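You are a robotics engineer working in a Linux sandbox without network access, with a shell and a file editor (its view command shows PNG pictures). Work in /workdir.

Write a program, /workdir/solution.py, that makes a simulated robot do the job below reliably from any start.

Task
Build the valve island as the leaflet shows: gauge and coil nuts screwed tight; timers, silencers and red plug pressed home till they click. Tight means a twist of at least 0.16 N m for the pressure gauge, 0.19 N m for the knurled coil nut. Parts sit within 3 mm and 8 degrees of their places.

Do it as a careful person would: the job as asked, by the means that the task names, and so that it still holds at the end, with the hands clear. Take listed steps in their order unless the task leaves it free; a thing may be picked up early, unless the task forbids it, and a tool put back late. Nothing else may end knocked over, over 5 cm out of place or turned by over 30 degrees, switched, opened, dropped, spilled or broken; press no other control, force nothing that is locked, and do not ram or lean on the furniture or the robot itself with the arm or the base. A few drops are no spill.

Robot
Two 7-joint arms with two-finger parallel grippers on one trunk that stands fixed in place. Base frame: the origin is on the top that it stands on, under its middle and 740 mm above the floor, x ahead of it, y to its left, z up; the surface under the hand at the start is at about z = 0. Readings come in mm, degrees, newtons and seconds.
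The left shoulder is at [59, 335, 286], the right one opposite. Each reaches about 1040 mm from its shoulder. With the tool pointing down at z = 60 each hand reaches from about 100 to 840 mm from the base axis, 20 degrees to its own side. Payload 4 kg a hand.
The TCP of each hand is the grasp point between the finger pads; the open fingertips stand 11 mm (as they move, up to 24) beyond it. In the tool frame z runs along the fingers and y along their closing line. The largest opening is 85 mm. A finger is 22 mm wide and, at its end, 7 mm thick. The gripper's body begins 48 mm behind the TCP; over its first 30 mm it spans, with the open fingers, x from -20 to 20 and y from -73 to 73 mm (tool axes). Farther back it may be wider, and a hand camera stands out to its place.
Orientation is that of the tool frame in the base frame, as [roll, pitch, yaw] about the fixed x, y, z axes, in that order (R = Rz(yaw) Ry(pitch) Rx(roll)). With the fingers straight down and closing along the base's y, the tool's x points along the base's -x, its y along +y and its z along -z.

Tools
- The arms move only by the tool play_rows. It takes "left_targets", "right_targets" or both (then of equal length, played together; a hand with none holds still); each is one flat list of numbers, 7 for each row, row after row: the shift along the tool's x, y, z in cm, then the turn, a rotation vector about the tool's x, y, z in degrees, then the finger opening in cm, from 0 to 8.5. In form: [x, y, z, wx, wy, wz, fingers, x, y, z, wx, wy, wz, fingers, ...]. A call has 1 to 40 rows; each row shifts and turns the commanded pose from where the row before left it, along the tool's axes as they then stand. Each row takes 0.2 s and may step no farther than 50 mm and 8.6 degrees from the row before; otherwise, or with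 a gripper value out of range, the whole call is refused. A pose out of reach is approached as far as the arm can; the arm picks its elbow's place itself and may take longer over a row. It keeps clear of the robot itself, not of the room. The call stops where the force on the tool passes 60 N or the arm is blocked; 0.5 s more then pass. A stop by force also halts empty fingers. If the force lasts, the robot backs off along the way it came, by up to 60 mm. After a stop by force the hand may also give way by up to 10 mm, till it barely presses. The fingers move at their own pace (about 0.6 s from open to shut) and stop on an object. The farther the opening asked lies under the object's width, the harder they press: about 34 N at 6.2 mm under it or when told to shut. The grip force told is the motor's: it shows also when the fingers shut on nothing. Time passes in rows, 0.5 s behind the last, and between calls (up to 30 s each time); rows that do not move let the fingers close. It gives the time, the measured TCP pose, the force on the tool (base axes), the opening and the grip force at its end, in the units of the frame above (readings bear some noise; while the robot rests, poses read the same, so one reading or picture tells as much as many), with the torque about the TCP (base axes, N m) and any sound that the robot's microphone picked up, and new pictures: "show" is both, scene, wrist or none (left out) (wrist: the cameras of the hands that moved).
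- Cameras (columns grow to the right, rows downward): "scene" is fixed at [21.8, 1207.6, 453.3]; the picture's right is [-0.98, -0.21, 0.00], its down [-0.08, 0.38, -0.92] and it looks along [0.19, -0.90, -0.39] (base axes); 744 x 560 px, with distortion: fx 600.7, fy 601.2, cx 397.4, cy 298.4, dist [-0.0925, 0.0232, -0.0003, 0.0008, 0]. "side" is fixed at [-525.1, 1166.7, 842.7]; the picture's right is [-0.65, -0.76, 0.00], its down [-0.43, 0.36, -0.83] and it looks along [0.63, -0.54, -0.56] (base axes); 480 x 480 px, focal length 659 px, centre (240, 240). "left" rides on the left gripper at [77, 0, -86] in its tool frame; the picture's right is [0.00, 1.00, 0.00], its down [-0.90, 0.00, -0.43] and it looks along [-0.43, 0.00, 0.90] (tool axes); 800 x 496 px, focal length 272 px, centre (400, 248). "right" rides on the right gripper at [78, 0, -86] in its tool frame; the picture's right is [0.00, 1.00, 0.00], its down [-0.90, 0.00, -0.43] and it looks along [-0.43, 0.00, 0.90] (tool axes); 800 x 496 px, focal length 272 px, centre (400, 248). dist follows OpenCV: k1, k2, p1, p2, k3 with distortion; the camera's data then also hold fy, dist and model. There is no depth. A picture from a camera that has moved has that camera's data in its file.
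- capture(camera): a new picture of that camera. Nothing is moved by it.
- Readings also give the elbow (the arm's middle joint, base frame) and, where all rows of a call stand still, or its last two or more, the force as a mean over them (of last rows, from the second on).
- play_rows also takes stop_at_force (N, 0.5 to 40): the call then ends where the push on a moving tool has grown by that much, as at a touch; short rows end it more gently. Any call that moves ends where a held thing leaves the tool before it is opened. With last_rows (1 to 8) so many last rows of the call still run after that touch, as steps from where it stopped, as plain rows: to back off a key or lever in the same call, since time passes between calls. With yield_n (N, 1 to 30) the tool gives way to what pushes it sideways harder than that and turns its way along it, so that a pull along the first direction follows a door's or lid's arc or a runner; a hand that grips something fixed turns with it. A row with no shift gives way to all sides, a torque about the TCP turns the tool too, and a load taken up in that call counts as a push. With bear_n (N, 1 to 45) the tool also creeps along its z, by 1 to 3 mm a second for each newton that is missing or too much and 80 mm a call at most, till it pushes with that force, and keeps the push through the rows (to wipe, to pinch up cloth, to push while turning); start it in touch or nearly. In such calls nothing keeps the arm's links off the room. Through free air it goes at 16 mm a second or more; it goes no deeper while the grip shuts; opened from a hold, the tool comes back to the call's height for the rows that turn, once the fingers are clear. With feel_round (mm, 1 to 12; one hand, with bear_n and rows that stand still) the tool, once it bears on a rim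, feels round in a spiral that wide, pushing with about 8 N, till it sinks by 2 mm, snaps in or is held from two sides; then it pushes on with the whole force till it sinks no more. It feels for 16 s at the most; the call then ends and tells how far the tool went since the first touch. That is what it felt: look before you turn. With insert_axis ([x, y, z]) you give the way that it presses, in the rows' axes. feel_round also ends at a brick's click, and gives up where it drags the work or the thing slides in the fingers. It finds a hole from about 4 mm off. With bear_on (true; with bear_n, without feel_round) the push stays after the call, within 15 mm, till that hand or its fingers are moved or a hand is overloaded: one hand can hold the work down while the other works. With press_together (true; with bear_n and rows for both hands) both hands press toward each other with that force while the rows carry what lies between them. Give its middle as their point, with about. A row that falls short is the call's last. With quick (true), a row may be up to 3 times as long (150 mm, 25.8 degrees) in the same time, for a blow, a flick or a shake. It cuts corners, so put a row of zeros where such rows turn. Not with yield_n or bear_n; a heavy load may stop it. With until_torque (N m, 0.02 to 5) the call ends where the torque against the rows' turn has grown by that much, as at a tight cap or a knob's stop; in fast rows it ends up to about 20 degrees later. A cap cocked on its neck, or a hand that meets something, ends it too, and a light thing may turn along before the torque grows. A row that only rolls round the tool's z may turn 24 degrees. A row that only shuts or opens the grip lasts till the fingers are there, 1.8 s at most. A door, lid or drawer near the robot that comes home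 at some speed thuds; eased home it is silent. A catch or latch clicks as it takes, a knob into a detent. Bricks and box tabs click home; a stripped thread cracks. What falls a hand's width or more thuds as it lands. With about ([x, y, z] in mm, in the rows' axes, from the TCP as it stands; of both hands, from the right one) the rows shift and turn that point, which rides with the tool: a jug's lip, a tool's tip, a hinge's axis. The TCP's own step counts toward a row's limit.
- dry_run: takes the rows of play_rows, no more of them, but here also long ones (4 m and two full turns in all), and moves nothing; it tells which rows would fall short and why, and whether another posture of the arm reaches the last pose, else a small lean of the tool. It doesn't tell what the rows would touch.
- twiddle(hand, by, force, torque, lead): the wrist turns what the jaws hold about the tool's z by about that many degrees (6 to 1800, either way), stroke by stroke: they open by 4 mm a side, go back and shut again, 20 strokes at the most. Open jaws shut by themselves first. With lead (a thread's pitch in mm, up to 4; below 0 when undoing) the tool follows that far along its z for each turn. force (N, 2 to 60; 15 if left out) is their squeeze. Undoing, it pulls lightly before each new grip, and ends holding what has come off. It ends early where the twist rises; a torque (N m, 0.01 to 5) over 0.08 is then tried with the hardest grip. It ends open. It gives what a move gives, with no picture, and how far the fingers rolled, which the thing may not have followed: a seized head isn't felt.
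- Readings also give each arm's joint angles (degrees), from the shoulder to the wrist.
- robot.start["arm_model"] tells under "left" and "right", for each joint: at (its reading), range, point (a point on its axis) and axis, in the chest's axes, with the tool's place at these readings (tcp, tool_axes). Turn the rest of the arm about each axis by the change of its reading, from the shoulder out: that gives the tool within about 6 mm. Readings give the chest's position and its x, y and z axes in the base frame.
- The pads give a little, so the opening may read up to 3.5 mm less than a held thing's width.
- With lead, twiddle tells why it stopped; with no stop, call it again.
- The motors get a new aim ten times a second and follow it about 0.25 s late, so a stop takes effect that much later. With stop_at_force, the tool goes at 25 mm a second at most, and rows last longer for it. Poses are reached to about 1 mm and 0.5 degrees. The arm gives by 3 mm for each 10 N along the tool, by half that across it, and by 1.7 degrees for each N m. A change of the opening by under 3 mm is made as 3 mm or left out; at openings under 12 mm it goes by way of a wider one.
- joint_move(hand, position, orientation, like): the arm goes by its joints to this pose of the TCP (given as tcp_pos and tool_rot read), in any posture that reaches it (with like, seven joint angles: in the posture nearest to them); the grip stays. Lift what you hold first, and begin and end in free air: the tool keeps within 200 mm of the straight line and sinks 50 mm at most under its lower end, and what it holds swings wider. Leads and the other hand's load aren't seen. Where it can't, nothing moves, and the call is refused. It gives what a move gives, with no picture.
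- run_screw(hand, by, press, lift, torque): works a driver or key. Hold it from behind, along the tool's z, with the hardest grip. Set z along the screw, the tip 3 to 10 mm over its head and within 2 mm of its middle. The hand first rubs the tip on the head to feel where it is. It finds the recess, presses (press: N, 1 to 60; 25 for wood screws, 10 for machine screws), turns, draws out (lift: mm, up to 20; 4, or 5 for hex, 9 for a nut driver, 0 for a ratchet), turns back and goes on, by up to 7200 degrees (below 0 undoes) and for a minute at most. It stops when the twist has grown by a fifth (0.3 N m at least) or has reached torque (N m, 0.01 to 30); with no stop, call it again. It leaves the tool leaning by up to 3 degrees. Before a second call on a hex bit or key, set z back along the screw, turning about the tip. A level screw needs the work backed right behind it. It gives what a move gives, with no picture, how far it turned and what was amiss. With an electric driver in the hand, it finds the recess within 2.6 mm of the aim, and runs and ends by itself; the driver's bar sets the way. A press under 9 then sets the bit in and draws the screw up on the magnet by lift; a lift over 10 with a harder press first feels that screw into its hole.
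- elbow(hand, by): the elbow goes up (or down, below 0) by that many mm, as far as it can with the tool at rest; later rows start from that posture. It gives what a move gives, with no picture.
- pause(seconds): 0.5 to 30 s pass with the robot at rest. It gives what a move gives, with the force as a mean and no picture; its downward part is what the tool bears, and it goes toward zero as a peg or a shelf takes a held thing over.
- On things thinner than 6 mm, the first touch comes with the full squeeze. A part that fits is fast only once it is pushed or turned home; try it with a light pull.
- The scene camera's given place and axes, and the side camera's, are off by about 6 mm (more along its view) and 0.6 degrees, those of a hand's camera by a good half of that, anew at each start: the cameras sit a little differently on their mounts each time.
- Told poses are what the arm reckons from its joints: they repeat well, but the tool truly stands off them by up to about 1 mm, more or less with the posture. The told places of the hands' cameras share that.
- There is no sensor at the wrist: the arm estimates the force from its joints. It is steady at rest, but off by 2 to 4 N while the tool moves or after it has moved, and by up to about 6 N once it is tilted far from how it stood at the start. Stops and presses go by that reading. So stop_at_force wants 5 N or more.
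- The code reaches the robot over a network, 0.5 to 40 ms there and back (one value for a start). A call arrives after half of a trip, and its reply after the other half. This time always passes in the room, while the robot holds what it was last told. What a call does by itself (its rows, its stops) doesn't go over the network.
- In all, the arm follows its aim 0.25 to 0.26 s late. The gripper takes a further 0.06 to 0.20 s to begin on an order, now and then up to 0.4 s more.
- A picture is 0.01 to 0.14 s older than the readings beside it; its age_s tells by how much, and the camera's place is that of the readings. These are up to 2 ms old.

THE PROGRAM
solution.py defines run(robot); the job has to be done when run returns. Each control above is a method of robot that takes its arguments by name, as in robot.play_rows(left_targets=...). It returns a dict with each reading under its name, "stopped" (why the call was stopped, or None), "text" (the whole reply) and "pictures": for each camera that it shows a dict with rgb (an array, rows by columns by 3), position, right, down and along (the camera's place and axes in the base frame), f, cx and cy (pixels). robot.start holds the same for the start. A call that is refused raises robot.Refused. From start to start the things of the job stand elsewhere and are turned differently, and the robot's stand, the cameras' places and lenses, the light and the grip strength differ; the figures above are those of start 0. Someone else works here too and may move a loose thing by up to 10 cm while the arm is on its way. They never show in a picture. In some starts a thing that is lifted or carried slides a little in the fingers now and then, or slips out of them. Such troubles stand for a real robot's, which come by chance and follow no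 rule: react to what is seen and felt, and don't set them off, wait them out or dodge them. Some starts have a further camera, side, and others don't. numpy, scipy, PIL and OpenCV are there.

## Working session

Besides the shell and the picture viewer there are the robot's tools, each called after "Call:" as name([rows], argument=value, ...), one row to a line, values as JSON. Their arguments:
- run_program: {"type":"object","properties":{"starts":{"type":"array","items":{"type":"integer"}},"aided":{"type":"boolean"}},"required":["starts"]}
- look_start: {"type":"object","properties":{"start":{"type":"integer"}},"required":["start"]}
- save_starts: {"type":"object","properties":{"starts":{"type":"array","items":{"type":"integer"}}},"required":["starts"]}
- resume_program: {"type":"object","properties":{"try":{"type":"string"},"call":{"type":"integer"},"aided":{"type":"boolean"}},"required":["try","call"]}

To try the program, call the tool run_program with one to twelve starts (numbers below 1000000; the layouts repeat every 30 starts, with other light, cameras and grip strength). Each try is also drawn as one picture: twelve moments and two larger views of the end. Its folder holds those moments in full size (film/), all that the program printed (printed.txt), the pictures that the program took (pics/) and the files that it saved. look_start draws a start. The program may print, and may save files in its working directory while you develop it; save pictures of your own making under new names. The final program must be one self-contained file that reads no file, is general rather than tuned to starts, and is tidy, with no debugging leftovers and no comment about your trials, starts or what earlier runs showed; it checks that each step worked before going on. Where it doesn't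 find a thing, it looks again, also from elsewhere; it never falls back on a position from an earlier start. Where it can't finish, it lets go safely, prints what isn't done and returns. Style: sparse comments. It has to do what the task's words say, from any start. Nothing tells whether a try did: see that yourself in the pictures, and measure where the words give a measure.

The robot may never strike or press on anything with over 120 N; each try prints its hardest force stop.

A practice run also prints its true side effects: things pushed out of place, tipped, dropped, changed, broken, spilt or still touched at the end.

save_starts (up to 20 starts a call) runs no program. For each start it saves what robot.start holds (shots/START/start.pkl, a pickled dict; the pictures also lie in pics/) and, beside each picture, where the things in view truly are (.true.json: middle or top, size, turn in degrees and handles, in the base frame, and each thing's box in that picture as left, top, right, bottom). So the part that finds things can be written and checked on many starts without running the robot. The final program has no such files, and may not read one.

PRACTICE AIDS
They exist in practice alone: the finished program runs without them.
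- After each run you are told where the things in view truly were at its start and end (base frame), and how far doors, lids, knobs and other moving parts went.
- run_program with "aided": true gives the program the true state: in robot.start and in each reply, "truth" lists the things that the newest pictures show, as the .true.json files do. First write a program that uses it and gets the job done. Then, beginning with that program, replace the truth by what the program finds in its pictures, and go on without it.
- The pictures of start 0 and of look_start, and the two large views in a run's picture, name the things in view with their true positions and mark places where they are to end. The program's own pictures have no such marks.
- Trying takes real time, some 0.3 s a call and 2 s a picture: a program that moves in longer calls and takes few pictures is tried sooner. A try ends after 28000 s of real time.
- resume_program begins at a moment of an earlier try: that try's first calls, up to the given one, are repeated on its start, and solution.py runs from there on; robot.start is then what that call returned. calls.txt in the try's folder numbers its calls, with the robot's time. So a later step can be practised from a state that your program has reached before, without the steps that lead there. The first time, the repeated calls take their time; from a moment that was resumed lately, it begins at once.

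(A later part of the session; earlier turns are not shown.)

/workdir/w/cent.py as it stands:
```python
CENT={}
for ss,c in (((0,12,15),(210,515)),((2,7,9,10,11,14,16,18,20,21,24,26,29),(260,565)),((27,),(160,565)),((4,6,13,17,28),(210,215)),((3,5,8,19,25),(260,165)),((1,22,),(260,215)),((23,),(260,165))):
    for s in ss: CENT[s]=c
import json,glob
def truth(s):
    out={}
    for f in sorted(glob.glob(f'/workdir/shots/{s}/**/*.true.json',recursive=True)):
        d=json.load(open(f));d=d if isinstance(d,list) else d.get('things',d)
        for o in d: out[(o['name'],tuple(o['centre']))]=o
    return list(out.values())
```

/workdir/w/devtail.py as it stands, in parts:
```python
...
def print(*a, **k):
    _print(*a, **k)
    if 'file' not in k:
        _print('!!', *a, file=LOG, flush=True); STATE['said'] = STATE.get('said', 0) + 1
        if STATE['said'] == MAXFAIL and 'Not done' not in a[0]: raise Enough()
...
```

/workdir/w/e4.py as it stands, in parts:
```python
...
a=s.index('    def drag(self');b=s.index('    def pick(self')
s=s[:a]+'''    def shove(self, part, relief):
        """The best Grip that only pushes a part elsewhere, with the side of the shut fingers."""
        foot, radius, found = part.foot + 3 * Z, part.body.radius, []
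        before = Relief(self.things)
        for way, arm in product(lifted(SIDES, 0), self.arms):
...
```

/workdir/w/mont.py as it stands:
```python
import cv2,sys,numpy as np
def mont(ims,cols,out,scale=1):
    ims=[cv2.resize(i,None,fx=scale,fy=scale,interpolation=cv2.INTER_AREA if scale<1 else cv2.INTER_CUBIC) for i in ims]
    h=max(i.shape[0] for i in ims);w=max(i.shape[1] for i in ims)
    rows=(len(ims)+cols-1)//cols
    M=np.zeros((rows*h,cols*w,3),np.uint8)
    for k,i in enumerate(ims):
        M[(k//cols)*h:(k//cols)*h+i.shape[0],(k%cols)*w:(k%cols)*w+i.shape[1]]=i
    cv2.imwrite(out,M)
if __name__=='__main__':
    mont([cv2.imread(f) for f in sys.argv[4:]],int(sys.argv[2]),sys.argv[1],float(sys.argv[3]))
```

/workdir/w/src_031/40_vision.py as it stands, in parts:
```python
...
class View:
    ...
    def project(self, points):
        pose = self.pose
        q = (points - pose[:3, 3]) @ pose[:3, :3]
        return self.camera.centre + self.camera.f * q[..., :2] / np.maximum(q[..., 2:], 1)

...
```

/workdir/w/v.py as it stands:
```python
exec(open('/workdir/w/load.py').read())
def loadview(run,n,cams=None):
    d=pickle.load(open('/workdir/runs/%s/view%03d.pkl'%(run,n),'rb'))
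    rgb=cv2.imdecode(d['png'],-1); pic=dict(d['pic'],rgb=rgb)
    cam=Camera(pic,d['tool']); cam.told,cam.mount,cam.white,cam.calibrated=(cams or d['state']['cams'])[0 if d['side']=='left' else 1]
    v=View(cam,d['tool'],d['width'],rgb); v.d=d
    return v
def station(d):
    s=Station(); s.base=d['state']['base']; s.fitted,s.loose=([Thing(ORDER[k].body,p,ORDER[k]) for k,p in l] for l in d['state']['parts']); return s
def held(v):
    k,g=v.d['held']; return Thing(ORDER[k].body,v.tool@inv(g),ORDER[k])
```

```bash
cd /workdir && cat w/load.py | tail -25; grep -n 'red plug' runs/031_start47/log.txt | head -12 | cut -c1-200; grep -n -A14 '^view 82' runs/031_start47/log.txt | cut -c1-200
```

```text
VERBOSE=0
def fmt(a):
    import numpy as np
    if isinstance(a,np.ndarray) and a.shape==(4,4): return '<%s z%s x%s>'%(a[:3,3].round(1).tolist(),a[:3,2].round(2).tolist(),a[:3,0].round(2).tolist())
    if isinstance(a,np.ndarray): return str(a.astype(float).round(2).tolist())
    if isinstance(a,float): return '%.2f'%a
    return str(a)
def note(*a,quiet=False):
    if VERBOSE>quiet: print(*map(fmt,a))
for f in sorted(glob.glob('/workdir/src/*.py')): exec(compile(open(f).read(),f,'exec'))
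exec(open('/workdir/w/cent.py').read())
np.set_printoptions(suppress=True,precision=2,linewidth=160)
def draw(v,things,scale=1,gamma=.8,crop=None,col=(255,0,255)):
    im=cv2.resize((255*(v.image[...,::-1].clip(0,255)/255.)**gamma).astype(np.uint8),None,fx=scale,fy=scale,interpolation=cv2.INTER_CUBIC)
    for t in things:
        P=apply(t.pose,t.body.edges(apply(inv(t.pose),v.eye))[0]);P=P[v.sees(P,[o for o in things if o is not t])]
        for p in (v.project(P)+.5)*scale-.5: cv2.circle(im,tuple(int(a) for a in np.round(p)),1 if scale>3.5 else 0,col,-1)
    if crop: im=cv2.getRectSubPix(im,crop,tuple(np.round(v.project(things[0].middle)*scale)+.5))
    return im
def oldviews(files):
    cam=None;V=[]
    for f in files:
        d=pickle.load(open('/workdir/runs/'+f+'.pkl','rb'));tool=d['tool'] if 'tool' in d else frame(d['R'],d['p'])
        cam=cam or Camera(d['pic'],tool);V.append(View(cam,tool,d.get('width',85),d['pic']['rgb']))
    return cam,V
249:      judged red plug <[276.3, 448.8, 6.3] z[0.2, -0.98, 0.0] x[-0.0, 0.0, 1.0]> 0.49 0.64
250:      judged red plug <[277.0, 449.2, 6.3] z[0.12, -0.99, 0.0] x[-0.0, 0.0, 1.0]> 0.48 0.64
251:      judged red plug <[275.0, 450.7, 6.3] z[0.31, -0.95, -0.0] x[-0.0, -0.0, 1.0]> 0.33 0.55
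252:      judged red plug <[289.7, 446.5, 6.3] z[-0.62, -0.79, -0.0] x[-0.0, -0.0, 1.0]> 0.25 0.46
253:      judged red plug <[276.7, 449.3, 4.5] z[0.16, -0.98, 0.13] x[-0.02, 0.12, 0.99]> 0.54 0.65
254:      judged red plug <[276.6, 449.9, 4.9] z[0.19, -0.98, 0.02] x[-0.01, 0.01, 1.0]> 0.52 0.65
255:     found red plug [279.25,433.82,6.56] <[276.7, 449.3, 4.5] z[0.16, -0.98, 0.13] x[-0.02, 0.12, 0.99]> 0.28 4
256:      judged red plug <[250.8, 424.3, 27.3] z[0.98, -0.22, -0.0] x[0.0, -0.0, 1.0]> 0.13 0.20
257:      judged red plug <[265.6, 392.1, 27.4] z[0.39, 0.92, -0.0] x[0.0, 0.0, 1.0]> 0.06 0.16
258:      judged red plug <[295.2, 419.3, 27.3] z[-1.0, -0.0, -0.0] x[-0.0, -0.0, 1.0]> 0.12 0.17
259:      judged red plug <[274.8, 434.6, 27.4] z[0.0, -1.0, -0.0] x[-0.0, -0.0, 1.0]> 0.10 0.19
260:      judged red plug <[252.2, 425.1, 33.6] z[0.89, -0.19, -0.42] x[0.41, -0.09, 0.91]> 0.10 0.23
1820:view 82 <[276.0, 441.3, 83.4] z[0.03, -0.14, -0.99] x[-0.23, 0.96, -0.14]> [0.01,-0.01,0.08] [-0.49,0.02,-0.08]
1821-      judged red plug <[285.1, 405.1, 6.5] z[-0.21, 0.98, -0.0] x[-0.0, 0.0, 1.0]> 0.47 0.86
1822-      judged red plug <[259.7, 422.3, 6.5] z[0.99, 0.13, 0.0] x[-0.0, -0.0, 1.0]> 0.29 0.81
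1823-      judged red plug <[301.6, 424.6, 6.5] z[-0.99, -0.16, -0.0] x[-0.0, -0.0, 1.0]> 0.23 0.82
1824-      judged red plug <[285.1, 405.1, 6.5] z[-0.21, 0.98, -0.0] x[-0.0, 0.0, 1.0]> 0.47 0.86
1825-      judged red plug <[277.2, 442.7, 6.5] z[0.2, -0.98, -0.0] x[0.0, -0.0, 1.0]> 0.26 0.77
1826-      judged red plug <[279.5, 429.9, 31.7] z[0.0, 0.0, -1.0] x[-1.0, 0.0, -0.0]> 0.25 0.66
1827-  rests 0:0.44 0:0.44 1:0.13
1828-confirm red plug [0.38,0.17,-0.04] 1.44 0.44
1829-   . 540 t1293 l n1 [276.4,440.9,70.7] e [-1.1,-0.1,0.1] 0.1 F [-0.9,1.6,0.7] Tz -0.05 w 18.00 q [-11,24,34,140,-43,30,-20]
1830-   . 541 t1294 l n6 [277.5,440.8,42.8] e [0.0,-0.2,0.2] 0.1 F [-0.5,2.4,1.7] Tz 0.03 w 18.00 q [-17,29,26,142,-53,25,-11]
1831-   . 542 t1295 l n2 [277.9,441.5,32.6] e [0.4,0.5,-1.0] 0.1 F [-1.2,1.4,-0.3] Tz -0.01 w 18.00 q [-19,31,23,142,-57,23,-7]
1832-   . 543 t1296 l n1 [277.3,441.4,29.2] e [-0.2,0.4,0.6] 0.1 F [-0.7,1.2,-0.4] Tz 0.09 w 18.00 q [-20,32,22,142,-58,22,-6]
1833-   . 544 t1297 l n1 [277.4,441.4,29.2] e [-0.1,0.4,0.6] 0.1 F [-0.6,1.5,-0.5] Tz 0.09 w 13.60 q [-20,32,22,142,-58,22,-6]
1834-put False <[220.7, 57.9, 6.4] z[0.87, -0.5, 0.0] x[-0.0, 0.0, 1.0]> cost 81.06 <[252.8, 39.4, 29.2] z[-0.12, 0.07, -0.99] x[0.86, -0.5, -0.14]> [-54.0,37.0,118.0,-6.0,32.0,-18.0]
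```

```bash
cd /workdir && python - <<'EOF'
exec(open('w/v.py').read())
out=[]
for n in (82,83):
    v=loadview('031_start47',n); rgb=cv2.imdecode(v.d['png'],-1)
    p=[o for o in v.d['truth'] if 'plug' in o['name']][0]; print(p)
    u=v.project(np.array(p['centre'])).astype(int)
    out.append(cv2.resize(rgb[max(u[1]-70,0):u[1]+70,u[0]-80:u[0]+80,::-1],(640,560),interpolation=cv2.INTER_CUBIC))
cv2.imwrite('w/a.png',np.hstack(out))
EOF
```

```text
{'name': 'red blanking plug', 'centre': [279.0, 435.0, 7.0], 'size': [14.0, 14.0, 32.0], 'yaw': 100.0, 'tilt': 90, 'foot_top_z': [0.0, 14.0]}
{'name': 'red blanking plug', 'centre': [248.0, 42.0, 52.0], 'size': [14.0, 14.0, 32.0], 'yaw': 99.0, 'tilt': 90, 'foot_top_z': [45.0, 59.0]}
```

View /workdir/w/a.png

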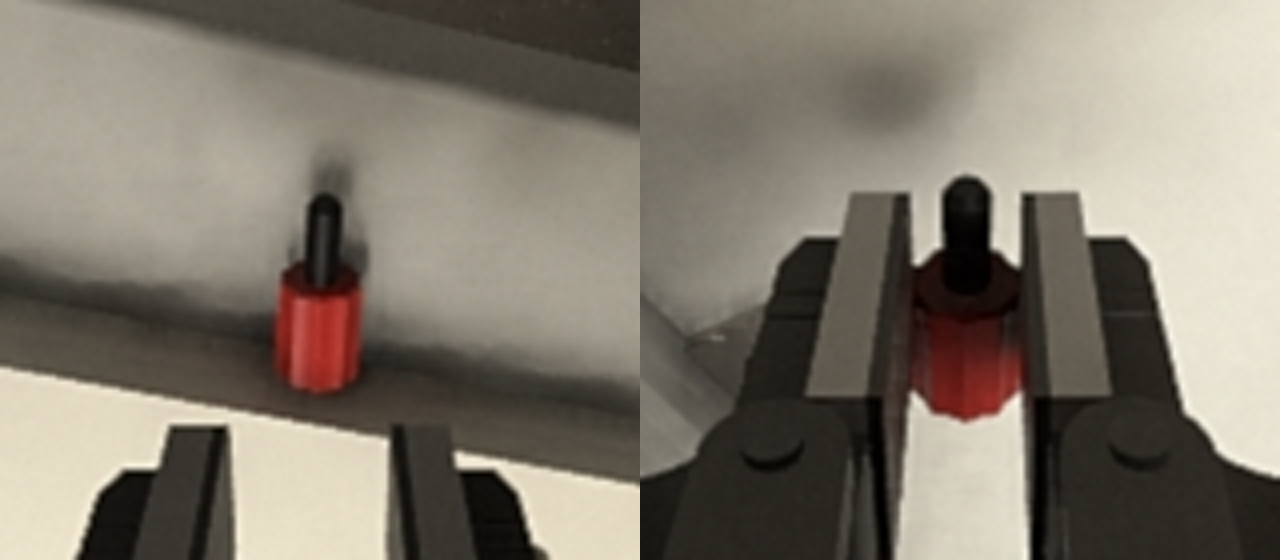

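```bash
cd /workdir; wc -l src/*; cat src/10_geom.py src/20_body.py src/30_parts.py
```

```text
   94 src/10_geom.py
  196 src/20_body.py
  113 src/30_parts.py
  283 src/40_vision.py
  229 src/50_arm.py
  180 src/60_plan.py
  535 src/70_job.py
 1630 total
"""Builds the valve island: gauge, coils, coil nuts, timers, silencers and plug, in the leaflet's order.

Everything is found with the hand cameras by fitting simple models to the pictures. Lengths are in mm,
angles in degrees, and poses are 4 x 4 matrices.
"""
from collections import namedtuple
from contextlib import suppress
from functools import cached_property, lru_cache, partial
from itertools import product

import cv2
import numpy as np
from scipy import ndimage
from scipy.spatial.transform import Rotation

X, Y, Z = np.eye(3)
DOWN = np.diag([-1.0, 1.0, -1.0])


class Setback(Exception):
    """A step didn't work out, but another go at it may."""


# ---------------------------------------------------------------- geometry

def rot(axis, degrees):
    vectors = np.multiply.outer(degrees, axis)
    return Rotation.from_rotvec(vectors.reshape(-1, 3), degrees=True).as_matrix().reshape(vectors.shape + (3,))


def rotvec(R):
    return Rotation.from_matrix(R).as_rotvec(degrees=True)


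def length(v):
    return np.linalg.norm(v, axis=-1)


def unit(v):
    return v / np.maximum(length(v), 1e-9)[..., None]


def ramp(value, zero, one):
    return np.clip((value - zero) / (one - zero), 0, 1)


def frame(R=None, p=(0, 0, 0)):
    R = np.eye(3) if R is None else np.asarray(R, float)
    p = np.asarray(p, float)
    T = np.zeros(np.broadcast_shapes(R.shape[:-2], p.shape[:-1]) + (4, 4))
    T[..., :3, :3], T[..., :3, 3], T[..., 3, 3] = R, p, 1
    return T


def inv(T):
    Rt = np.swapaxes(T[..., :3, :3], -1, -2)
    return frame(Rt, -np.einsum("...ij,...j->...i", Rt, T[..., :3, 3]))


def apply(T, points):
    return np.asarray(points, float) @ T[:3, :3].T + T[:3, 3]


def shifted(T, d):
    return frame(T[..., :3, :3], T[..., :3, 3] + d)


def turned(T, axis, degrees, about):
    R = rot(axis, degrees)
    return frame(R, about - R @ about) @ T


def apart(A, B):
    """Distance and angle between poses."""
    cosine = (np.sum(A[..., :3, :3] * B[..., :3, :3], (-1, -2)) - 1) / 2
    return length(A[..., :3, 3] - B[..., :3, 3]), np.degrees(np.arccos(np.clip(cosine, -1, 1)))


def lean(tools):
    """How far the fingers are from pointing straight down."""
    return np.degrees(np.arccos(np.clip(-tools[..., 2, 2], -1, 1)))


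def line(A, B, step=45.0):
    """Poses from A (left out) to B along a straight line."""
    w = rotvec(A[:3, :3].T @ B[:3, :3])
    d = B[:3, 3] - A[:3, 3]
    n = int(max(1, np.ceil(length(d) / step), np.ceil(length(w) / 8)))
    s = np.arange(1, n + 1) / n
    return list(frame(A[:3, :3] @ rot(w, s), A[:3, 3] + np.outer(s, d)))


def grid(*axes):
    return np.array(list(product(*axes)), float)


# ---------------------------------------------------------------- shapes

SIDES = np.column_stack([np.cos(np.arange(24) * np.pi / 12), np.sin(np.arange(24) * np.pi / 12)])
FACES = np.vstack([np.column_stack([SIDES, np.zeros(24)]), Z, -Z])
CONTRAST = {"black": (-1, -1, -1), "white": (1, 1, 1), "metal": (0, 0, 0), "yellow": (1, 1, -2),
            "bronze": (1, 0, -1), "red": (2, -1, -1), "blue": (-1, 0, 1), "green": (-2, 0, 1)}
COLOURS = list(CONTRAST)
PLAIN = [COLOURS.index(colour) for colour in ("white", "metal", "blue", "green")]


def block(x0, x1, y0, y1, z0, z1, colour=None, corner=0.0):
    return ((x0 + x1) / 2, (y0 + y1) / 2, abs(x1 - x0) / 2, abs(y1 - y0) / 2, corner, z0, z1), colour


def rod(radius, z0, z1, colour=None, x=0.0, y=0.0):
    return (x, y, radius, radius, radius, z0, z1), colour


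def lifted(points, z):
    return np.column_stack([points, np.broadcast_to(z, len(points))])


def outline(solid, spacing, corners=True):
    """Points, outward normals and lengths round a solid's cross-section."""
    x, y, a, b, r = solid[:5]
    points, normals, lengths = [], [], []
    for k, (sx, sy) in enumerate([(1, 1), (-1, 1), (-1, -1), (1, -1)]):
        centre = np.array([x + sx * (a - r), y + sy * (b - r)])
        if r > 0 and (corners or r > 0.9 * min(a, b)):
            n = max(2, round(r * np.pi / 2 / spacing))
            t = (k + (np.arange(n) + 0.5) / n) * np.pi / 2
            normals.append(np.column_stack([np.cos(t), np.sin(t)]))
            points.append(centre + r * normals[-1])
            lengths.append(np.full(n, r * np.pi / 2 / n))
        side = 2 * ((b if k % 2 else a) - r)
        if side > 0.1:
            n = max(1, round(side / spacing))
            out, way = SIDES[(6 * k + 6) % 24], SIDES[(6 * k + 12) % 24]
            points.append(centre + r * out + np.outer((np.arange(n) + 0.5) / n * side, way))
            normals.append(np.tile(out, (n, 1)))
            lengths.append(np.full(n, side / n))
    return np.vstack(points), np.vstack(normals), np.concatenate(lengths)


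class Body:
    """Upright prisms with rounded corners; one of no thickness is a mark on a face."""

    def __init__(self, *pieces):
        self.solids = np.array([piece[0] for piece in pieces], float)
        self.colours = [piece[1] for piece in pieces]
        self.thick = self.solids[:, 6] > self.solids[:, 5]
        s = self.bulk = self.solids[self.thick]
        rims = s[:, None, :2] + np.sign(SIDES + 1e-6) * (s[:, None, 2:4] - s[:, None, 4:5]) + s[:, None, 4:5] * SIDES
        self.corners = np.array([np.vstack([lifted(rim, z0), lifted(rim, z1)]) for rim, (z0, z1) in zip(rims, s[:, 5:])])
        self.planes = (self.corners @ FACES.T).max(1)
        self.centres = np.column_stack([s[:, :2], s[:, 5:].mean(1)])
        self.radii = length(self.corners - self.centres[:, None]).max(1)
        self.middle = (self.corners.min((0, 1)) + self.corners.max((0, 1))) / 2
        self.radius = length(self.corners - self.middle).max()

    def extent(self, direction):
        return (self.corners @ direction).max()

    def distance(self, points):
        """How far points lie outside; below 0 inside."""
        along = points @ FACES.T
        return np.min([(along - planes).max(-1) for planes in self.planes], 0)

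    def hides(self, points, eye, grow=-0.4):
        way, centres = points - eye, self.centres - eye
        far = length(way)[:, None]
        along = way @ centres.T / far
        closest = np.clip(along, 0, far)
        i, j = np.nonzero(length(centres) ** 2 - closest * (2 * along - closest) < (self.radii + 2 * abs(grow)) ** 2)
        rate = way[i] @ FACES.T + 1e-9
        t = (self.planes[j] + grow - FACES @ eye) / rate
        hidden = np.zeros(len(points), bool)
        hidden[i[np.where(rate < 0, t, 0).max(-1) < np.where(rate > 0, t, 1).min(-1).clip(max=1)]] = True
        return hidden

    @cached_property
    def spacing(self):
        return max(1.5, self.radius / 40)

    @cached_property
    def rims(self):
        rims = []
        for solid, colour, thick in zip(self.solids, self.colours, self.thick):
            p, n, _ = outline(solid, self.spacing, corners=False)
            for z, up in (((solid[5], -1), (solid[6], 1)) if thick else ((solid[6], 0),)) if colour else ():
                rims.append(np.hstack([lifted(p, z), lifted(n[:, ::-1] * [-1, 1], 0), -lifted(n, up),
                                       np.tile(CONTRAST[colour], (len(p), 1))]))
        return np.vstack(rims)

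    def edges(self, eye):
        """The edges that show from eye: points, tangents, ways inward and colour contrasts."""
        rims = self.rims.copy()
        facing = (rims[:, :3] - eye) * rims[:, 6:9]
        rims[(facing[:, 0] + facing[:, 1] > 0) & (facing[:, 2] > 0), 9:] = 0
        found = [rims]
        for (x, y, a, b, r, z0, z1), colour in zip(self.solids, self.colours):
            n = int((z1 - z0) / self.spacing)
            for side in (-1, 1) if n and colour else ():
                p = np.array([x, y])
                for _ in range(2):
                    out = side * unit((eye[:2] - p)[::-1] * [-1, 1])
                    p = [x, y] + np.sign(out) * [a - r, b - r] + r * out
                rows = np.tile([*p, 0, *Z, *-out, 0, *CONTRAST[colour]], (n, 1))
                rows[:, 2] = z0 + (np.arange(n) + 0.5) / n * (z1 - z0)
                found.append(rows)
        found = np.vstack(found)
        return np.split(found[~self.hides(found[:, :3], eye)], 4, axis=1)

    @lru_cache(maxsize=64)
    def skin(self, spacing):
        """Points on the surface with their normals, areas and colour numbers."""
        rows = []
        for solid, colour in zip(self.solids[self.thick], np.array(self.colours, object)[self.thick]):
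            x, y, a, b, r, z0, z1 = solid
            p, n, lengths = outline(solid, spacing)
            nx, ny, nz = (max(2, round(v / spacing)) for v in (2 * a, 2 * b, z1 - z0))
            own = [np.column_stack([lifted(p, z0 + (k + 0.5) / nz * (z1 - z0)), lifted(n, 0), lengths * (z1 - z0) / nz])
                   for k in range(nz)]
            face = ((grid(range(nx), range(ny)) + 0.5) / [nx, ny] * 2 - 1) * [a, b]
            face = face[length(np.maximum(abs(face) - [a - r, b - r], 0)) <= r] + [x, y]
            area = (4 * a * b - (4 - np.pi) * r * r) / len(face)
            own += [np.hstack([lifted(face, z), np.tile([0, 0, s, area], (len(face), 1))]) for z, s in ((z0, -1), (z1, 1))]
            rows.append(lifted(np.vstack(own), COLOURS.index(colour or "metal")))
        rows = np.vstack(rows)
        for (x, y, a, b, r, z0, z1), colour in zip(self.solids, self.colours):
            if z0 == z1 and min(a, b) > spacing / 2:
                inside = length(np.maximum(abs(rows[:, :2] - [x, y]) - [a - r, b - r], 0)) <= r
                rows[inside & (abs(rows[:, 2] - z0) < 0.01), 7] = COLOURS.index(colour)
        rows = rows[self.distance(rows[:, :3] + 0.2 * rows[:, 3:6]) > 0]
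        return rows[:, :3], rows[:, 3:6], rows[:, 6], rows[:, 7].astype(int)

    @cached_property
    def cloud(self):
        """Points all over the body, closer together on its small pieces."""
        points = []
        for solid, corners, radius in zip(self.bulk, self.corners, self.radii):
            spacing = np.clip(radius / 3, 5, 22)
            rim = np.vstack([outline(solid, spacing)[0], corners[1:24:6, :2]])
            points += [lifted(rim, z) for z in np.linspace(*solid[5:], 2 + int((solid[6] - solid[5]) / spacing))]
        points = np.vstack(points)
        return points[self.distance(points) > -0.5]


def fingertip(opening):
    """How far the fingertips stand beyond the TCP."""
    return np.sqrt(57.5 ** 2 - (opening / 2 - 5.7) ** 2) - 32.2


def fingers(opening, t):
    h, pieces = opening / 2 + 0.4, [block(-24, 24, -38, 38, -100, -56)]
    for s in (-1, 1):
        pieces += [block(-11, 11, s * h, s * (h + 6.5), t - 37.5, t),
                   block(-8, 8, s * (h + 6), s * (h + 12), t - 40, t - 7),
                   block(-14, 14, s * (h + 1), s * (h + 15), t - 52, t - 35),
                   block(-14, 14, s * (h + 10), s * (h + 32), t - 62, t - 44),
                   block(-19.5, 19.5, s * (h / 2 + 5), s * (h + 14), t - 66, t - 42),
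                   block(-19.5, 19.5, s * 7, s * (h / 2 + 48), -95, t - 62)]
    return pieces


@lru_cache(maxsize=None)
def gripper(opening):
    """What the hand's camera sees of the hand."""
    return Body(*fingers(opening, fingertip(opening)))


@lru_cache(maxsize=None)
def hand(opening, width):
    """The room that hand, camera and wrist take while the fingers go from an opening to a width."""
    return Body(*fingers(opening, fingertip(width)), rod(39, -150, -94), rod(48, -360, -135), block(-58, -35, -22, 22, -118, -78),
                block(0, 76, -48, 48, -175, -135), block(35, 70, -9, 9, -126, -96), block(62, 102, -17, 17, -117, -77))


class Thing:
    def __init__(self, body, pose, kind=None):
        self.body, self.pose, self.kind = body, pose, kind

    @property
    def middle(self):
        return apply(self.pose, self.body.middle)

    @property
    def foot(self):
        """The point under its middle on what it rests on."""
        return self.middle * [1, 1, 0] + apply(self.pose, self.body.corners)[..., 2].min() * Z

    def hides(self, points, eye, grow=-0.4):
        back = inv(self.pose)
        return self.body.hides(apply(back, points), apply(back, eye), grow)


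# ---------------------------------------------------------------- the station and its parts

TOP = 32.0
STEMS = (-56, 0, 56)
RINGS = np.array([[-43, -73, 33.3], [-43, 73, 33.3], [-43, 30, 33.3]])
MANIFOLD = Body(
    block(-62.5, 62.5, -95, 95, 0, TOP, "metal", 3), block(-11, 11, -116, 116, 0, 3),
    *[rod(4.5, 3, 7.5, None, 0, y) for y in (-106, 106)],
    *[rod(r, z, z, colour, x, y) for (x, y, z), ring, hole in zip(RINGS, (8, 8, 7), (3.7, 3.7, 2.8))
      for r, colour in ((ring, "blue"), (hole, "black"))],
    rod(9.1, 33.7, 33.7, "metal", -43, -20), rod(5.4, 33.7, 33.7, "black", -43, -20),
    *[rod(r, z0, z1, "metal", x, y) for y in STEMS for r, z0, z1, x in ((6, TOP, 68, 42), (3.9, 68, 77.3, 42), (2.5, TOP, 38.5, 10))])
RACK = Body(block(-68, 148, 158, 202, 0, 21))
# What to keep off, seen from the manifold: the leaflets, the wall and the kit beyond the tape.
SURROUNDINGS = Body(
    *[block(238 + x, 900, y - 228, y + 228, 0, 10 + 1.38 * x) for x in range(0, 196, 7) for y in (0, -605)],
    block(470, 900, -1500, 900, 0, 1500), block(50, 150, -420, -300, 0, 18), block(-62, 24, -420, -334, 0, 66),
    block(116, 148, -420, -362, 0, 46), block(-130, 200, -900, -415, 0, 150))
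BENCH = (-340, 250), (-400, 340)
COLUMNS = np.array([[60, -330], [60, 330]])
TRUNK = Body(rod(51, 0, 45), block(-130, 77, -28, 28, 68, 88, None, 8), block(-400, 20, -22, 22, 88, 1500, None, 20),
             *[rod(50, 0, 1500, None, x, y) for x, y in COLUMNS])


def lay(down):
    """The rotation that makes a part's direction point down."""
    axis = np.cross(down, -Z)
    return rot(unit(axis) if length(axis) > 1e-6 else Y, np.degrees(np.arccos(-unit(down)[2])))


class Kind:
    """A sort of part, drawn as it stands when fitted.

    seats: its places on the manifold. entry: how far above its seat it meets what takes it.
    lead: how much of that way it sinks under a light touch. short: how much of it the fingers can't follow.
    thread: pitch and degrees of turn, if it is screwed. clicks: it is a push fit.
    spins: turns about z that change nothing. downs: the sides it may rest on; it is put down on the first two.
    grips: closing axis, middle and width; only the first suits the seat. floor: the lowest the fingers may be.
    patches: colours it is spotted by, each with its height, a radius where it shows and one where it doesn't.
    """

    def __init__(self, name, body, seats, entry, lead, spins, downs, grips, floor, patches, thread=None, clicks=False, short=0):
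        self.name, self.body, self.seats = name, body, frame(p=seats)
        self.entry, self.lead, self.floor, self.thread, self.clicks, self.patches = entry, lead, floor, thread, clicks, patches
        self.short, self.play = short, 10 if thread else 7
        self.round, self.twins = spins > 2, frame(rot(Z, np.arange(spins) * 360 / spins))
        self.rests = np.array([frame(lay(down), body.extent(unit(down)) * Z) for down in downs])
        limits = [(unit(down), body.extent(unit(down)) - 2) for down in downs if length(down) == 1]
        found = [(self.grasp(closing * sign, middle, width, tilt, limits), width, i == 0)
                 for i, (closing, middle, width) in enumerate(grips)
                 for sign in ((1,) if spins > 1 and closing[2] == 0 else (1, -1)) for tilt in range(-180, 180, 15)]
        self.grasps, self.widths, self.fitting = (np.array(column) for column in zip(*[f for f in found if f[0] is not None]))

    def grasp(self, closing, middle, width, tilt, limits):
        """The tool's pose in the part, with the pads drawn back from whatever the part may stand on."""
        along = rot(closing, tilt) @ (X if closing[2] else -Z)
        across = np.cross(closing, along)
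        end = middle + 10 * along
        for down, limit in [(-Z, -self.floor)] + [(s * d, v) for d, v in limits for s in ((1, -1) if d[0] and self.round else (1,))]:
            if down @ along > 0.2 and abs(down @ closing) < 0.5:
                end = end - down * max(0, down @ end + 11 * abs(down @ across) - limit)
        if min((end - middle) @ along, 11 - abs((end - middle) @ across)) > 0.5:
            return frame(np.column_stack([across, closing, along]), end - fingertip(width) * along)

    def resting(self, poses):
        """The number of the rest that each pose is nearest to."""
        ups = (poses[..., None, :, :] @ self.twins)[..., 2, :3]
        return (ups @ self.rests[:, 2, :3].T).max(-2).argmax(-1)

    def lies(self, rests, step):
        """The ways it may rest, with its middle over the origin."""
        poses = []
        for rest in rests:
            upright = abs(rest[2, 2]) > 0.99
            rest = shifted(rest, -apply(rest, self.body.middle) * [1, 1, 0])
            poses += list(frame(rot(Z, np.arange(0, 360 / len(self.twins) if upright else 360, max(step, 15)))) @ rest)
        return np.array(poses)


GAUGE = Kind(
    "pressure gauge",
    Body(rod(5, 0, 8, "bronze"), rod(7.5, 8, 17.5, "bronze"), rod(20, 17.5, 36.5, "black"), rod(18.2, 36.5, 36.5, "white")),
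    seats=[(-43, -20, 26.5)], entry=7.2, lead=2.5, spins=24, downs=[-Z, -X, Z, -0.9 * X - 0.79 * Z],
    grips=[(Y, 27.5 * Z, 40)], floor=12, patches=[("black", 36, 19.5, 14), ("black", 22, 12, 36)], thread=(1.0, 1050))
COIL = Kind(
    "coil",
    Body(block(-15, 15, -15, 15, 0, 36, "black", 2.5), block(-47, -15, -15, 15, 0, 19.5, "black", 2.5),
         block(-35.7, -28.3, -6, 6, 19.5, 27.5, "white", 0.5), rod(6.2, 36, 36, "black")),
    seats=[(42, y, TOP) for y in STEMS], entry=45.3, lead=43, spins=1, downs=[-Z, X, Y, -Y, -X, Z, Z - 0.42 * X],
    grips=[(Y, 18 * Z - 6 * X, 30), (X, 12 * Z - 16 * X, 62), (Z, 18 * Z, 36)], floor=2, patches=[("black", 14, 8, 46)])
NUT = Kind(
    "coil nut",
    Body(rod(7.5, 0, 4.5, "metal"), rod(12, 4.5, 14, "metal"), rod(4.5, 14, 14, "black"), rod(4.5, 0, 0, "black")),
    seats=[(42, y, 68) for y in STEMS], entry=9.3, lead=0.8, spins=24, downs=[-Z, -X, Z],
    grips=[(Y, 9.5 * Z, 25)], floor=2.5, patches=[("black", 13.5, 1.5, 9)], thread=(1.2, 2200))
TIMER = Kind(
    "timer",
    Body(block(-13.5, 13.5, -13.5, 13.5, 0, 30.3, "yellow", 2.5), rod(5.3, 30.3, 30.3, "black"),
         block(-4.6, 4.6, -0.9, 0.9, 30.3, 30.3, "white"), *[rod(1.3, 30.3, 30.3, "green", 0, y) for y in (-9, 9)],
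         block(-4.3, 4.3, -6.3, 6.3, 0, 0, "black")),
    seats=[(10, y, 52) for y in STEMS], entry=7.5, lead=-1.5, spins=2, downs=[-Z, X, Y, Z],
    grips=[(Y, 16 * Z, 27), (X, 16 * Z, 27), (Z, 15 * Z, 30)], floor=2, patches=[("yellow", 15, 8, 27)], clicks=True)
SILENCER = Kind(
    "silencer", Body(rod(3.75, 0, 14, "black"), rod(7.8, 14, 19.7, "black"), rod(7.5, 19.7, 48.7, "bronze")),
    seats=RINGS[:2] - 12 * Z, entry=12, lead=5, spins=24, downs=[-X, Z],
    grips=[(Y, 35 * Z, 15.4)], floor=15, patches=[("bronze", 8, 3, 19)], clicks=True)
PLUG = Kind(
    "red plug", Body(rod(2.8, 0, 14, "black"), rod(6.5, 14, 31.7, "red")),
    seats=RINGS[2:] - 12 * Z, entry=12, lead=2.5, spins=24, downs=[-X, Z],
    grips=[(Y, 28.5 * Z, 13.4)], floor=12.5, patches=[("red", 7, 2.5, 15)], clicks=True, short=7)
ORDER = GAUGE, COIL, NUT, TIMER, SILENCER, PLUG
```

```bash
cd /workdir; cat src/40_vision.py
```

```text
# ---------------------------------------------------------------- seeing

def told_pose(picture):
    U, _, V = np.linalg.svd(np.column_stack([picture[axis] for axis in ("right", "down", "along")]))
    return frame(U @ V, picture["position"])


class Camera:
    """A hand's camera: its place on the tool, its lens, and the colour the bench has in it."""

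    def __init__(self, picture, tool):
        self.mount = self.told = inv(tool) @ told_pose(picture)
        self.f, self.centre = picture["f"], np.array([picture["cx"], picture["cy"]]) - 0.5
        self.size = np.array(picture["rgb"].shape[1::-1])
        self.white, self.calibrated = None, False


class View:
    def __init__(self, camera, tool, opening, rgb=None):
        self.camera, self.tool, self.opening = camera, tool, opening
        self.hand = Thing(gripper(round(opening)), tool)
        self.image = None if rgb is None else cv2.GaussianBlur(rgb.astype(np.float32), (0, 0), 0.7)

    @property
    def pose(self):
        return self.tool @ self.camera.mount

    @property
    def eye(self):
        return self.pose[:3, 3]

    def project(self, points):
        pose = self.pose
        q = (points - pose[:3, 3]) @ pose[:3, :3]
        return self.camera.centre + self.camera.f * q[..., :2] / np.maximum(q[..., 2:], 1)

    def pixels(self, points):
        uv = np.clip(self.project(points) + 0.5, 0, self.camera.size - 1).astype(int)
        return uv[..., 1], uv[..., 0]

    def on_level(self, uv, z):
        rays = lifted((uv - self.camera.centre) / self.camera.f, 1) @ self.pose[:3, :3].T
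        return self.eye + rays * ((z - self.eye[2]) / np.minimum(rays[:, 2:], -1e-3))

    def in_the_way(self, things, point, radius):
        """Those things that may hide some of a ball."""
        return [thing for thing in things if thing.hides(point[None], self.eye, radius)[0]]

    def sees(self, points, things):
        uv = self.project(points)
        seen = (uv > 5).all(1) & (uv < self.camera.size - 6).all(1)
        for thing, grow in [(self.hand, 1.2)] + [(thing, -0.4) for thing in things]:
            seen[seen] = ~thing.hides(points[seen], self.eye, grow)
        return seen

    @cached_property
    def likeness(self):
        """How well each pixel suits each colour, from 0 to 1."""
        r, g, b = np.moveaxis(self.image / self.camera.white.astype(np.float32), -1, 0)
        reddish, yellowish = (r - g) / (r + g + 0.12), (g - b) / (g + b + 0.12)
        grey = ramp(np.maximum(abs(reddish), abs(yellowish)), 0.2, 0.1)
        window = np.ones((int(45 * self.camera.f / self.eye[2]) | 1,) * 2, np.uint8)
        dark = np.maximum(ramp(g, 0.5, 0.3), ramp(g / (cv2.morphologyEx(g, cv2.MORPH_CLOSE, window) + 0.01), 0.75, 0.5))
        warm = ramp(reddish, 0.42, 0.28)
        layers = {"black": dark * grey, "red": ramp(reddish, 0.14, 0.3), "yellow": ramp(yellowish, 0.16, 0.32) * warm,
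                  "bronze": ramp(reddish, 0.03, 0.07) * ramp(yellowish, 0.04, 0.1) * ramp(yellowish, 0.55, 0.42) * warm}
        plain = 0.6 * grey * ramp(g, 0.2, 0.4)
        return np.stack([layers.get(colour, plain) for colour in COLOURS]).astype(np.float16)

    def edge(self, uv, normals, reach, contrast):
        """How far along each normal the picture has an edge of the right sense, and how clear it is."""
        steps = np.arange(-reach - 1.5, reach + 1.51, 0.5)
        across = np.array([-1, 0, 1])[:, None] * (normals[:, ::-1] * [-1, 1])[:, None, None]
        at = (uv[:, None, None] + steps[:, None, None] * normals[:, None, None] + across).astype(np.float32)
        profile = cv2.remap(self.image, at.reshape(len(uv), -1, 2), None, cv2.INTER_CUBIC).reshape(len(uv), -1, 3, 3).mean(2)
        change = (profile[:, 2:] - profile[:, :-2]) * 100 / self.camera.white
        size = length(change)
        before, peak, after = size[:, :-2], size[:, 1:-1], size[:, 2:]
        good = (peak >= before) & (peak > after) & (peak > 3) & (np.sum(change[:, 1:-1] * contrast[:, None], -1) >= 0)
        merit = good * np.sqrt(peak) * np.exp(-(steps[2:-2] / reach) ** 2)
        best = np.arange(len(uv)), merit.argmax(1)
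        a, b, c = before[best], peak[best], after[best]
        return steps[2:-2][best[1]] + 0.25 * (a - c) / np.minimum(a - 2 * b + c, -1e-6), good[best] * b / (b + 6)

    def misfits(self, body, pose, things, reach):
        """For each edge point that shows: its place, the pixels it moves by per mm, its misfit, weight and clearness."""
        points, tangents, inward, contrast = body.edges(apply(inv(pose), self.eye))
        points = apply(pose, points)
        seen = self.sees(points, things)
        if not seen.any():
            return np.zeros((0, 9))
        points, tangents, inward = points[seen], tangents[seen] @ pose[:3, :3].T, inward[seen] @ pose[:3, :3].T
        uv = self.project(points)
        normals = unit(self.project(points + 0.1 * tangents) - uv)[:, ::-1] * [-1, 1]
        normals[np.sum((self.project(points + 0.1 * inward) - uv) * normals, 1) < 0] *= -1
        misfit, clearness = self.edge(uv, normals, reach, contrast[seen])
        q = (points - self.eye) @ self.pose[:3, :3]
        slope = lifted(normals, -np.sum(normals * q[:, :2], 1) / q[:, 2]) * self.camera.f / q[:, 2:]
        weight = length(np.cross(tangents, unit(points - self.eye))) * np.minimum(1, body.spacing * self.camera.f / q[:, 2] / 3)
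        return np.column_stack([points, slope @ self.pose[:3, :3].T, misfit, weight, clearness])


def jacobian(rows, about):
    """How the misfits change with a shift along and a turn about the axes of a frame."""
    slope, axes = rows[:, 3:6], about[:3, :3]
    return np.hstack([slope @ axes, np.radians(np.cross(rows[:, :3] - about[:3, 3], slope)) @ axes])


def robust_step(J, rows, so_far, slack, reach):
    step, stiffness = np.zeros(len(slack)), 1 / np.square(slack)
    for scale in np.array([2, 1.5, 1, 1, 1, 1]) * max(0.4, reach / 4):
        weight = 4 * rows[:, 7] * rows[:, 8] / (1 + ((rows[:, 6] - J @ step) / scale) ** 2) ** 2
        step = np.linalg.solve(J.T @ (J * weight[:, None]) + np.diag(stiffness), J.T @ (weight * rows[:, 6]) - stiffness * so_far)
    return step


def nudge(step):
    return frame(rot(step[3:], 1.0), step[:3])


def fit(body, pose, views, things, slack, axes=np.eye(3), reaches=(4, 3, 2, 2), doubt=8):
    """The pose at which a body's edges suit the pictures best, and the share found of them and of some doubt."""
    middle = apply(pose, body.middle)
    hiders = [view.in_the_way(things, middle, body.radius + 10) for view in views]
    so_far = np.zeros(6)
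    for reach in reaches:
        rows = np.vstack([view.misfits(body, pose, near, reach) for view, near in zip(views, hiders)])
        about = frame(axes, apply(pose, body.middle))
        J = jacobian(rows, about)
        step = robust_step(J, rows, so_far, slack, reach)
        pose, so_far = about @ nudge(step) @ inv(about) @ pose, so_far + step
    found = rows[:, 8] * np.exp(-((rows[:, 6] - J @ step) / 0.9) ** 2)
    return pose, found @ rows[:, 7] / (rows[:, 7].sum() + doubt)


def calibrate(camera, views, base, things, slack, guess):
    """The camera's place on the hand and the manifold's pose by pictures of that, and the share of its edges found."""
    slack, so_far = np.array([3, 3, 6, 0.4, 0.4, 0.4, *slack]), np.pad(guess, (0, 9))
    camera.mount = camera.told @ frame(p=guess)
    for reach in (12, 10, 8, 6, 4, 3, 2, 2):
        rows = [view.misfits(MANIFOLD, base, things, reach) for view in views]
        J = [np.hstack([-jacobian(seen, view.pose), jacobian(seen, base)]) for seen, view in zip(rows, views)]
        step = robust_step(np.vstack(J), np.vstack(rows), so_far, slack, reach)
        camera.mount, base, so_far = camera.mount @ nudge(step[:6]), base @ nudge(step[6:]), so_far + step
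    return camera.mount, base, fit(MANIFOLD, base, views, things, np.full(6, 0.01), reaches=(2,))[1]


def find_manifold(view):
    """The manifold's pose by its three blue rings, or None."""
    bright = view.image[view.image[..., 1] >= np.percentile(view.image[..., 1], 75)]
    if view.camera.white is None:
        view.camera.white = np.median(bright, 0)
    blue = np.log((view.image[..., 2] + 20) / (view.image[..., 0] + 20))
    size = 5 * view.camera.f / (view.eye[2] - TOP)
    blue = ndimage.gaussian_filter(blue, size) - ndimage.gaussian_filter(blue, 3 * size)
    peaks = np.argwhere((blue == ndimage.maximum_filter(blue, 9)) & (blue > 0.04))
    peaks = peaks[np.argsort(-blue[tuple(peaks.T)])[:40]]
    points, found = view.on_level(peaks[:, ::-1], RINGS[0, 2]), []
    for a, b in product(points, points):
        if abs(length(b - a) / length(RINGS[1] - RINGS[0]) - 1) > 0.08:
            continue
        R = rot(Z, np.degrees(np.arctan2(a[0] - b[0], b[1] - a[1])))
        base = frame(R, (a + b) / 2 - R @ RINGS[:2].mean(0))
        if length(points - apply(base, RINGS[2])).min() < 7:
            found.append(fit(MANIFOLD, base, [view], [], (8, 8, 8, 0.5, 0.5, 3), reaches=(6, 5, 4, 3, 2, 2)))
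    base, share = max(found, key=lambda f: f[1], default=(None, 0))
    note("manifold", len(found), share)
    if share > 0.25:
        R = rot(Z, np.degrees(np.arctan2(base[1, 0], base[0, 0])))
        return frame(R, base[:3, 3] * [1, 1, 0])


def colour_evidence(body, pose, shifts, views, hiders):
    """For each shift of a pose: how many pixels speak for the body less those against, and the share that suits it."""
    points, normals, areas, colours = body.skin(body.radius / 7)
    suiting, covered, attainable = np.zeros(len(shifts)), 0, 1e-6
    for view, things in zip(views, hiders):
        eye = apply(inv(pose), view.eye)
        weight = areas * np.sum(normals * unit(eye - points), 1) * (view.camera.f / length(eye - points)) ** 2
        seen = weight > 0
        seen[seen] = ~body.hides(points[seen], eye) & view.sees(apply(pose, points[seen]), things)
        likeness = view.likeness[(colours[seen], *view.pixels(apply(pose, points[seen]) + shifts[:, None]))]
        suiting += likeness.astype(float) @ weight[seen]
        covered += weight[seen].sum()
        attainable += weight[seen] @ np.where(np.isin(colours[seen], PLAIN), 0.6, 1)
    return 2 * suiting - covered, suiting / attainable


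def best_pose(kind, poses, shifts, views, things, slack, tries=4, **options):
    """Tries poses and shifts by colour, fits the best by their edges, and gives the winner with its score."""
    body = kind.body
    middle = apply(poses[0], body.middle)
    hiders = [view.in_the_way(things, middle, body.radius + 25) for view in views]
    evidence = np.array([colour_evidence(body, pose, shifts, views, hiders)[0] for pose in poses])
    poses = shifted(poses, shifts[evidence.argmax(1)])
    tried, found = [], []
    for pose in poses[np.argsort(-evidence.max(1))]:
        if len(tried) < tries and all(apart(other @ kind.twins, pose)[1].min() > 20 for other in tried):
            tried.append(pose)
            found.append(judged(kind, pose, views, things, slack, **options))
    return max(found, key=lambda f: f[1])


def judged(kind, pose, views, things, slack, **options):
    """A part's pose fitted by its edges, and a score from 0 to 1 that counts its colours too."""
    pose, share = fit(kind.body, pose, views, things, slack, **options)
    suiting = colour_evidence(kind.body, pose, np.zeros((1, 3)), views, [things] * len(views))[1][0]
    note("   judged", kind.name, pose, share, suiting, quiet=True)
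    return pose, share * ramp(suiting, 0.3, 0.9)


def settled(body, pose):
    """A pose with the small error in its height taken out, if it rests on the bench, the rack or the manifold."""
    gaps = [0, RACK.extent(Z), TOP] - apply(pose, body.corners)[..., 2].min()
    gap = gaps[abs(gaps).argmin()]
    return shifted(pose, gap * Z * (abs(gap) < 3))


def likely_places(patch, views, cells, visible):
    """Points of a grid on the bench over which a patch of colour shows, the best first."""
    colour, height, inner, outer = patch
    ring = lifted(SIDES[::2], 0)
    heat, weight = 0, 0.3
    for view, seen in zip(views, visible):
        layer = view.likeness[COLOURS.index(colour)]
        within, around = (layer[view.pixels(cells[seen][:, None] + height * Z + r * ring)].mean(1) for r in (inner, outer))
        own = np.zeros(seen.shape)
        own[seen] = within - around
        heat, weight = heat + own, weight + seen
    heat = ndimage.gaussian_filter(heat / weight, min(inner, abs(outer - inner)) / 6)
    peaks = (heat == ndimage.maximum_filter(heat, 1 + 2 * round(max(inner, outer) / 6))) & (heat > 0.15)
    note("  places", patch, np.sort(heat[peaks])[::-1][:8], quiet=True)
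    return cells[peaks][np.argsort(-heat[peaks])]


def find_parts(kind, count, views, things, cells, visible, least):
    """The best finds for so many parts of a kind, with their scores."""
    found = []
    for place in np.vstack([likely_places(patch, views, cells, visible)[:count + 3] for patch in kind.patches]):
        if any(length((part.middle - place)[:2]) < 0.7 * kind.body.radius for part, score in found if score > SURE):
            continue
        around = place + 12 * Z + lifted(SIDES[::4] * kind.body.radius / 2, 0)
        sharpness = np.array([view.sees(around, things).mean() / length(view.eye - place) for view in views])
        near = [views[i] for i in np.argsort(-sharpness)[:4] if sharpness[i] > 0]
        shifts = grid(*[np.linspace(-0.45, 0.45, 11) * kind.body.radius] * 2, [0])
        poses = shifted(kind.lies(kind.rests, 15), place)
        pose, score = best_pose(kind, poses, shifts, near, things, (4, 4, 0.3, 0.5, 0.5, 8))
        if score < SURE and len(near) > 1:
            pose, score = max((pose, score), leaning(kind, pose, near, things), key=lambda f: f[1])
        note("  found", kind.name, apply(pose, kind.body.middle), pose, score, len(near), quiet=True)
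        found.append((Thing(kind.body, settled(kind.body, pose), kind), score))
    kept = []
    for part, score in sorted(found, key=lambda f: -f[1]):
        if score > least and all(length(part.middle - other.middle) > 0.8 * kind.body.radius for other, _ in kept):
            kept.append((part, score))
    return kept[:count]


def refit(part, view, things):
    """A better pose for a part that is known roughly, and its score. Of poses that look alike, the likelier one is believed."""
    kind, slack, shifts = part.kind, (3, 3, 0.3, 0.5, 0.5, 8), grid(*[np.arange(-8, 9, 2)] * 2, [0])
    found = [judged(kind, part.pose, [view], things, (2, 2, 0.3, 0.5, 0.5, 4))]
    for pose in part.pose @ frame(rot(Z, [0, 90] if len(kind.twins) == 2 else [0])):
        found.append(best_pose(kind, turned(pose, Z, np.arange(0, 360, 90), part.middle), shifts, [view], things, slack))
    for number in set(range(len(kind.rests))) - {kind.resting(part.pose)}:
        pose, score = best_pose(kind, shifted(kind.lies(kind.rests[[number]], 15), part.foot), shifts, [view], things, slack, tries=3)
        found.append((pose, 0.9 * score))
    note("  rests", *[f"{kind.resting(f[0])}:{f[1]:.2f}" for f in found])
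    odds = [(1 if kind.resting(pose) else 1.15) * (1 if apart(pose @ kind.twins, part.pose)[1].min() > 20 else 1.1) for pose, _ in found]
    return found[np.argmax([score * odd for (_, score), odd in zip(found, odds)])]


def leaning(kind, pose, views, things):
    """Another fit, for a part that may lean on something."""
    middle, axis = apply(pose, kind.body.middle), pose[:3, 1]
    poses = turned(pose, axis, np.arange(-25, 26, 12.5), middle)
    pose, score = best_pose(kind, poses, grid([-3, 0, 3], [-3, 0, 3], [0, 3, 6, 9]), views, things, (3, 3, 3, 6, 6, 6), tries=2)
    return pose, 0.9 * score


SURE, FAIR, FAINT = 0.5, 0.3, 0.2
```

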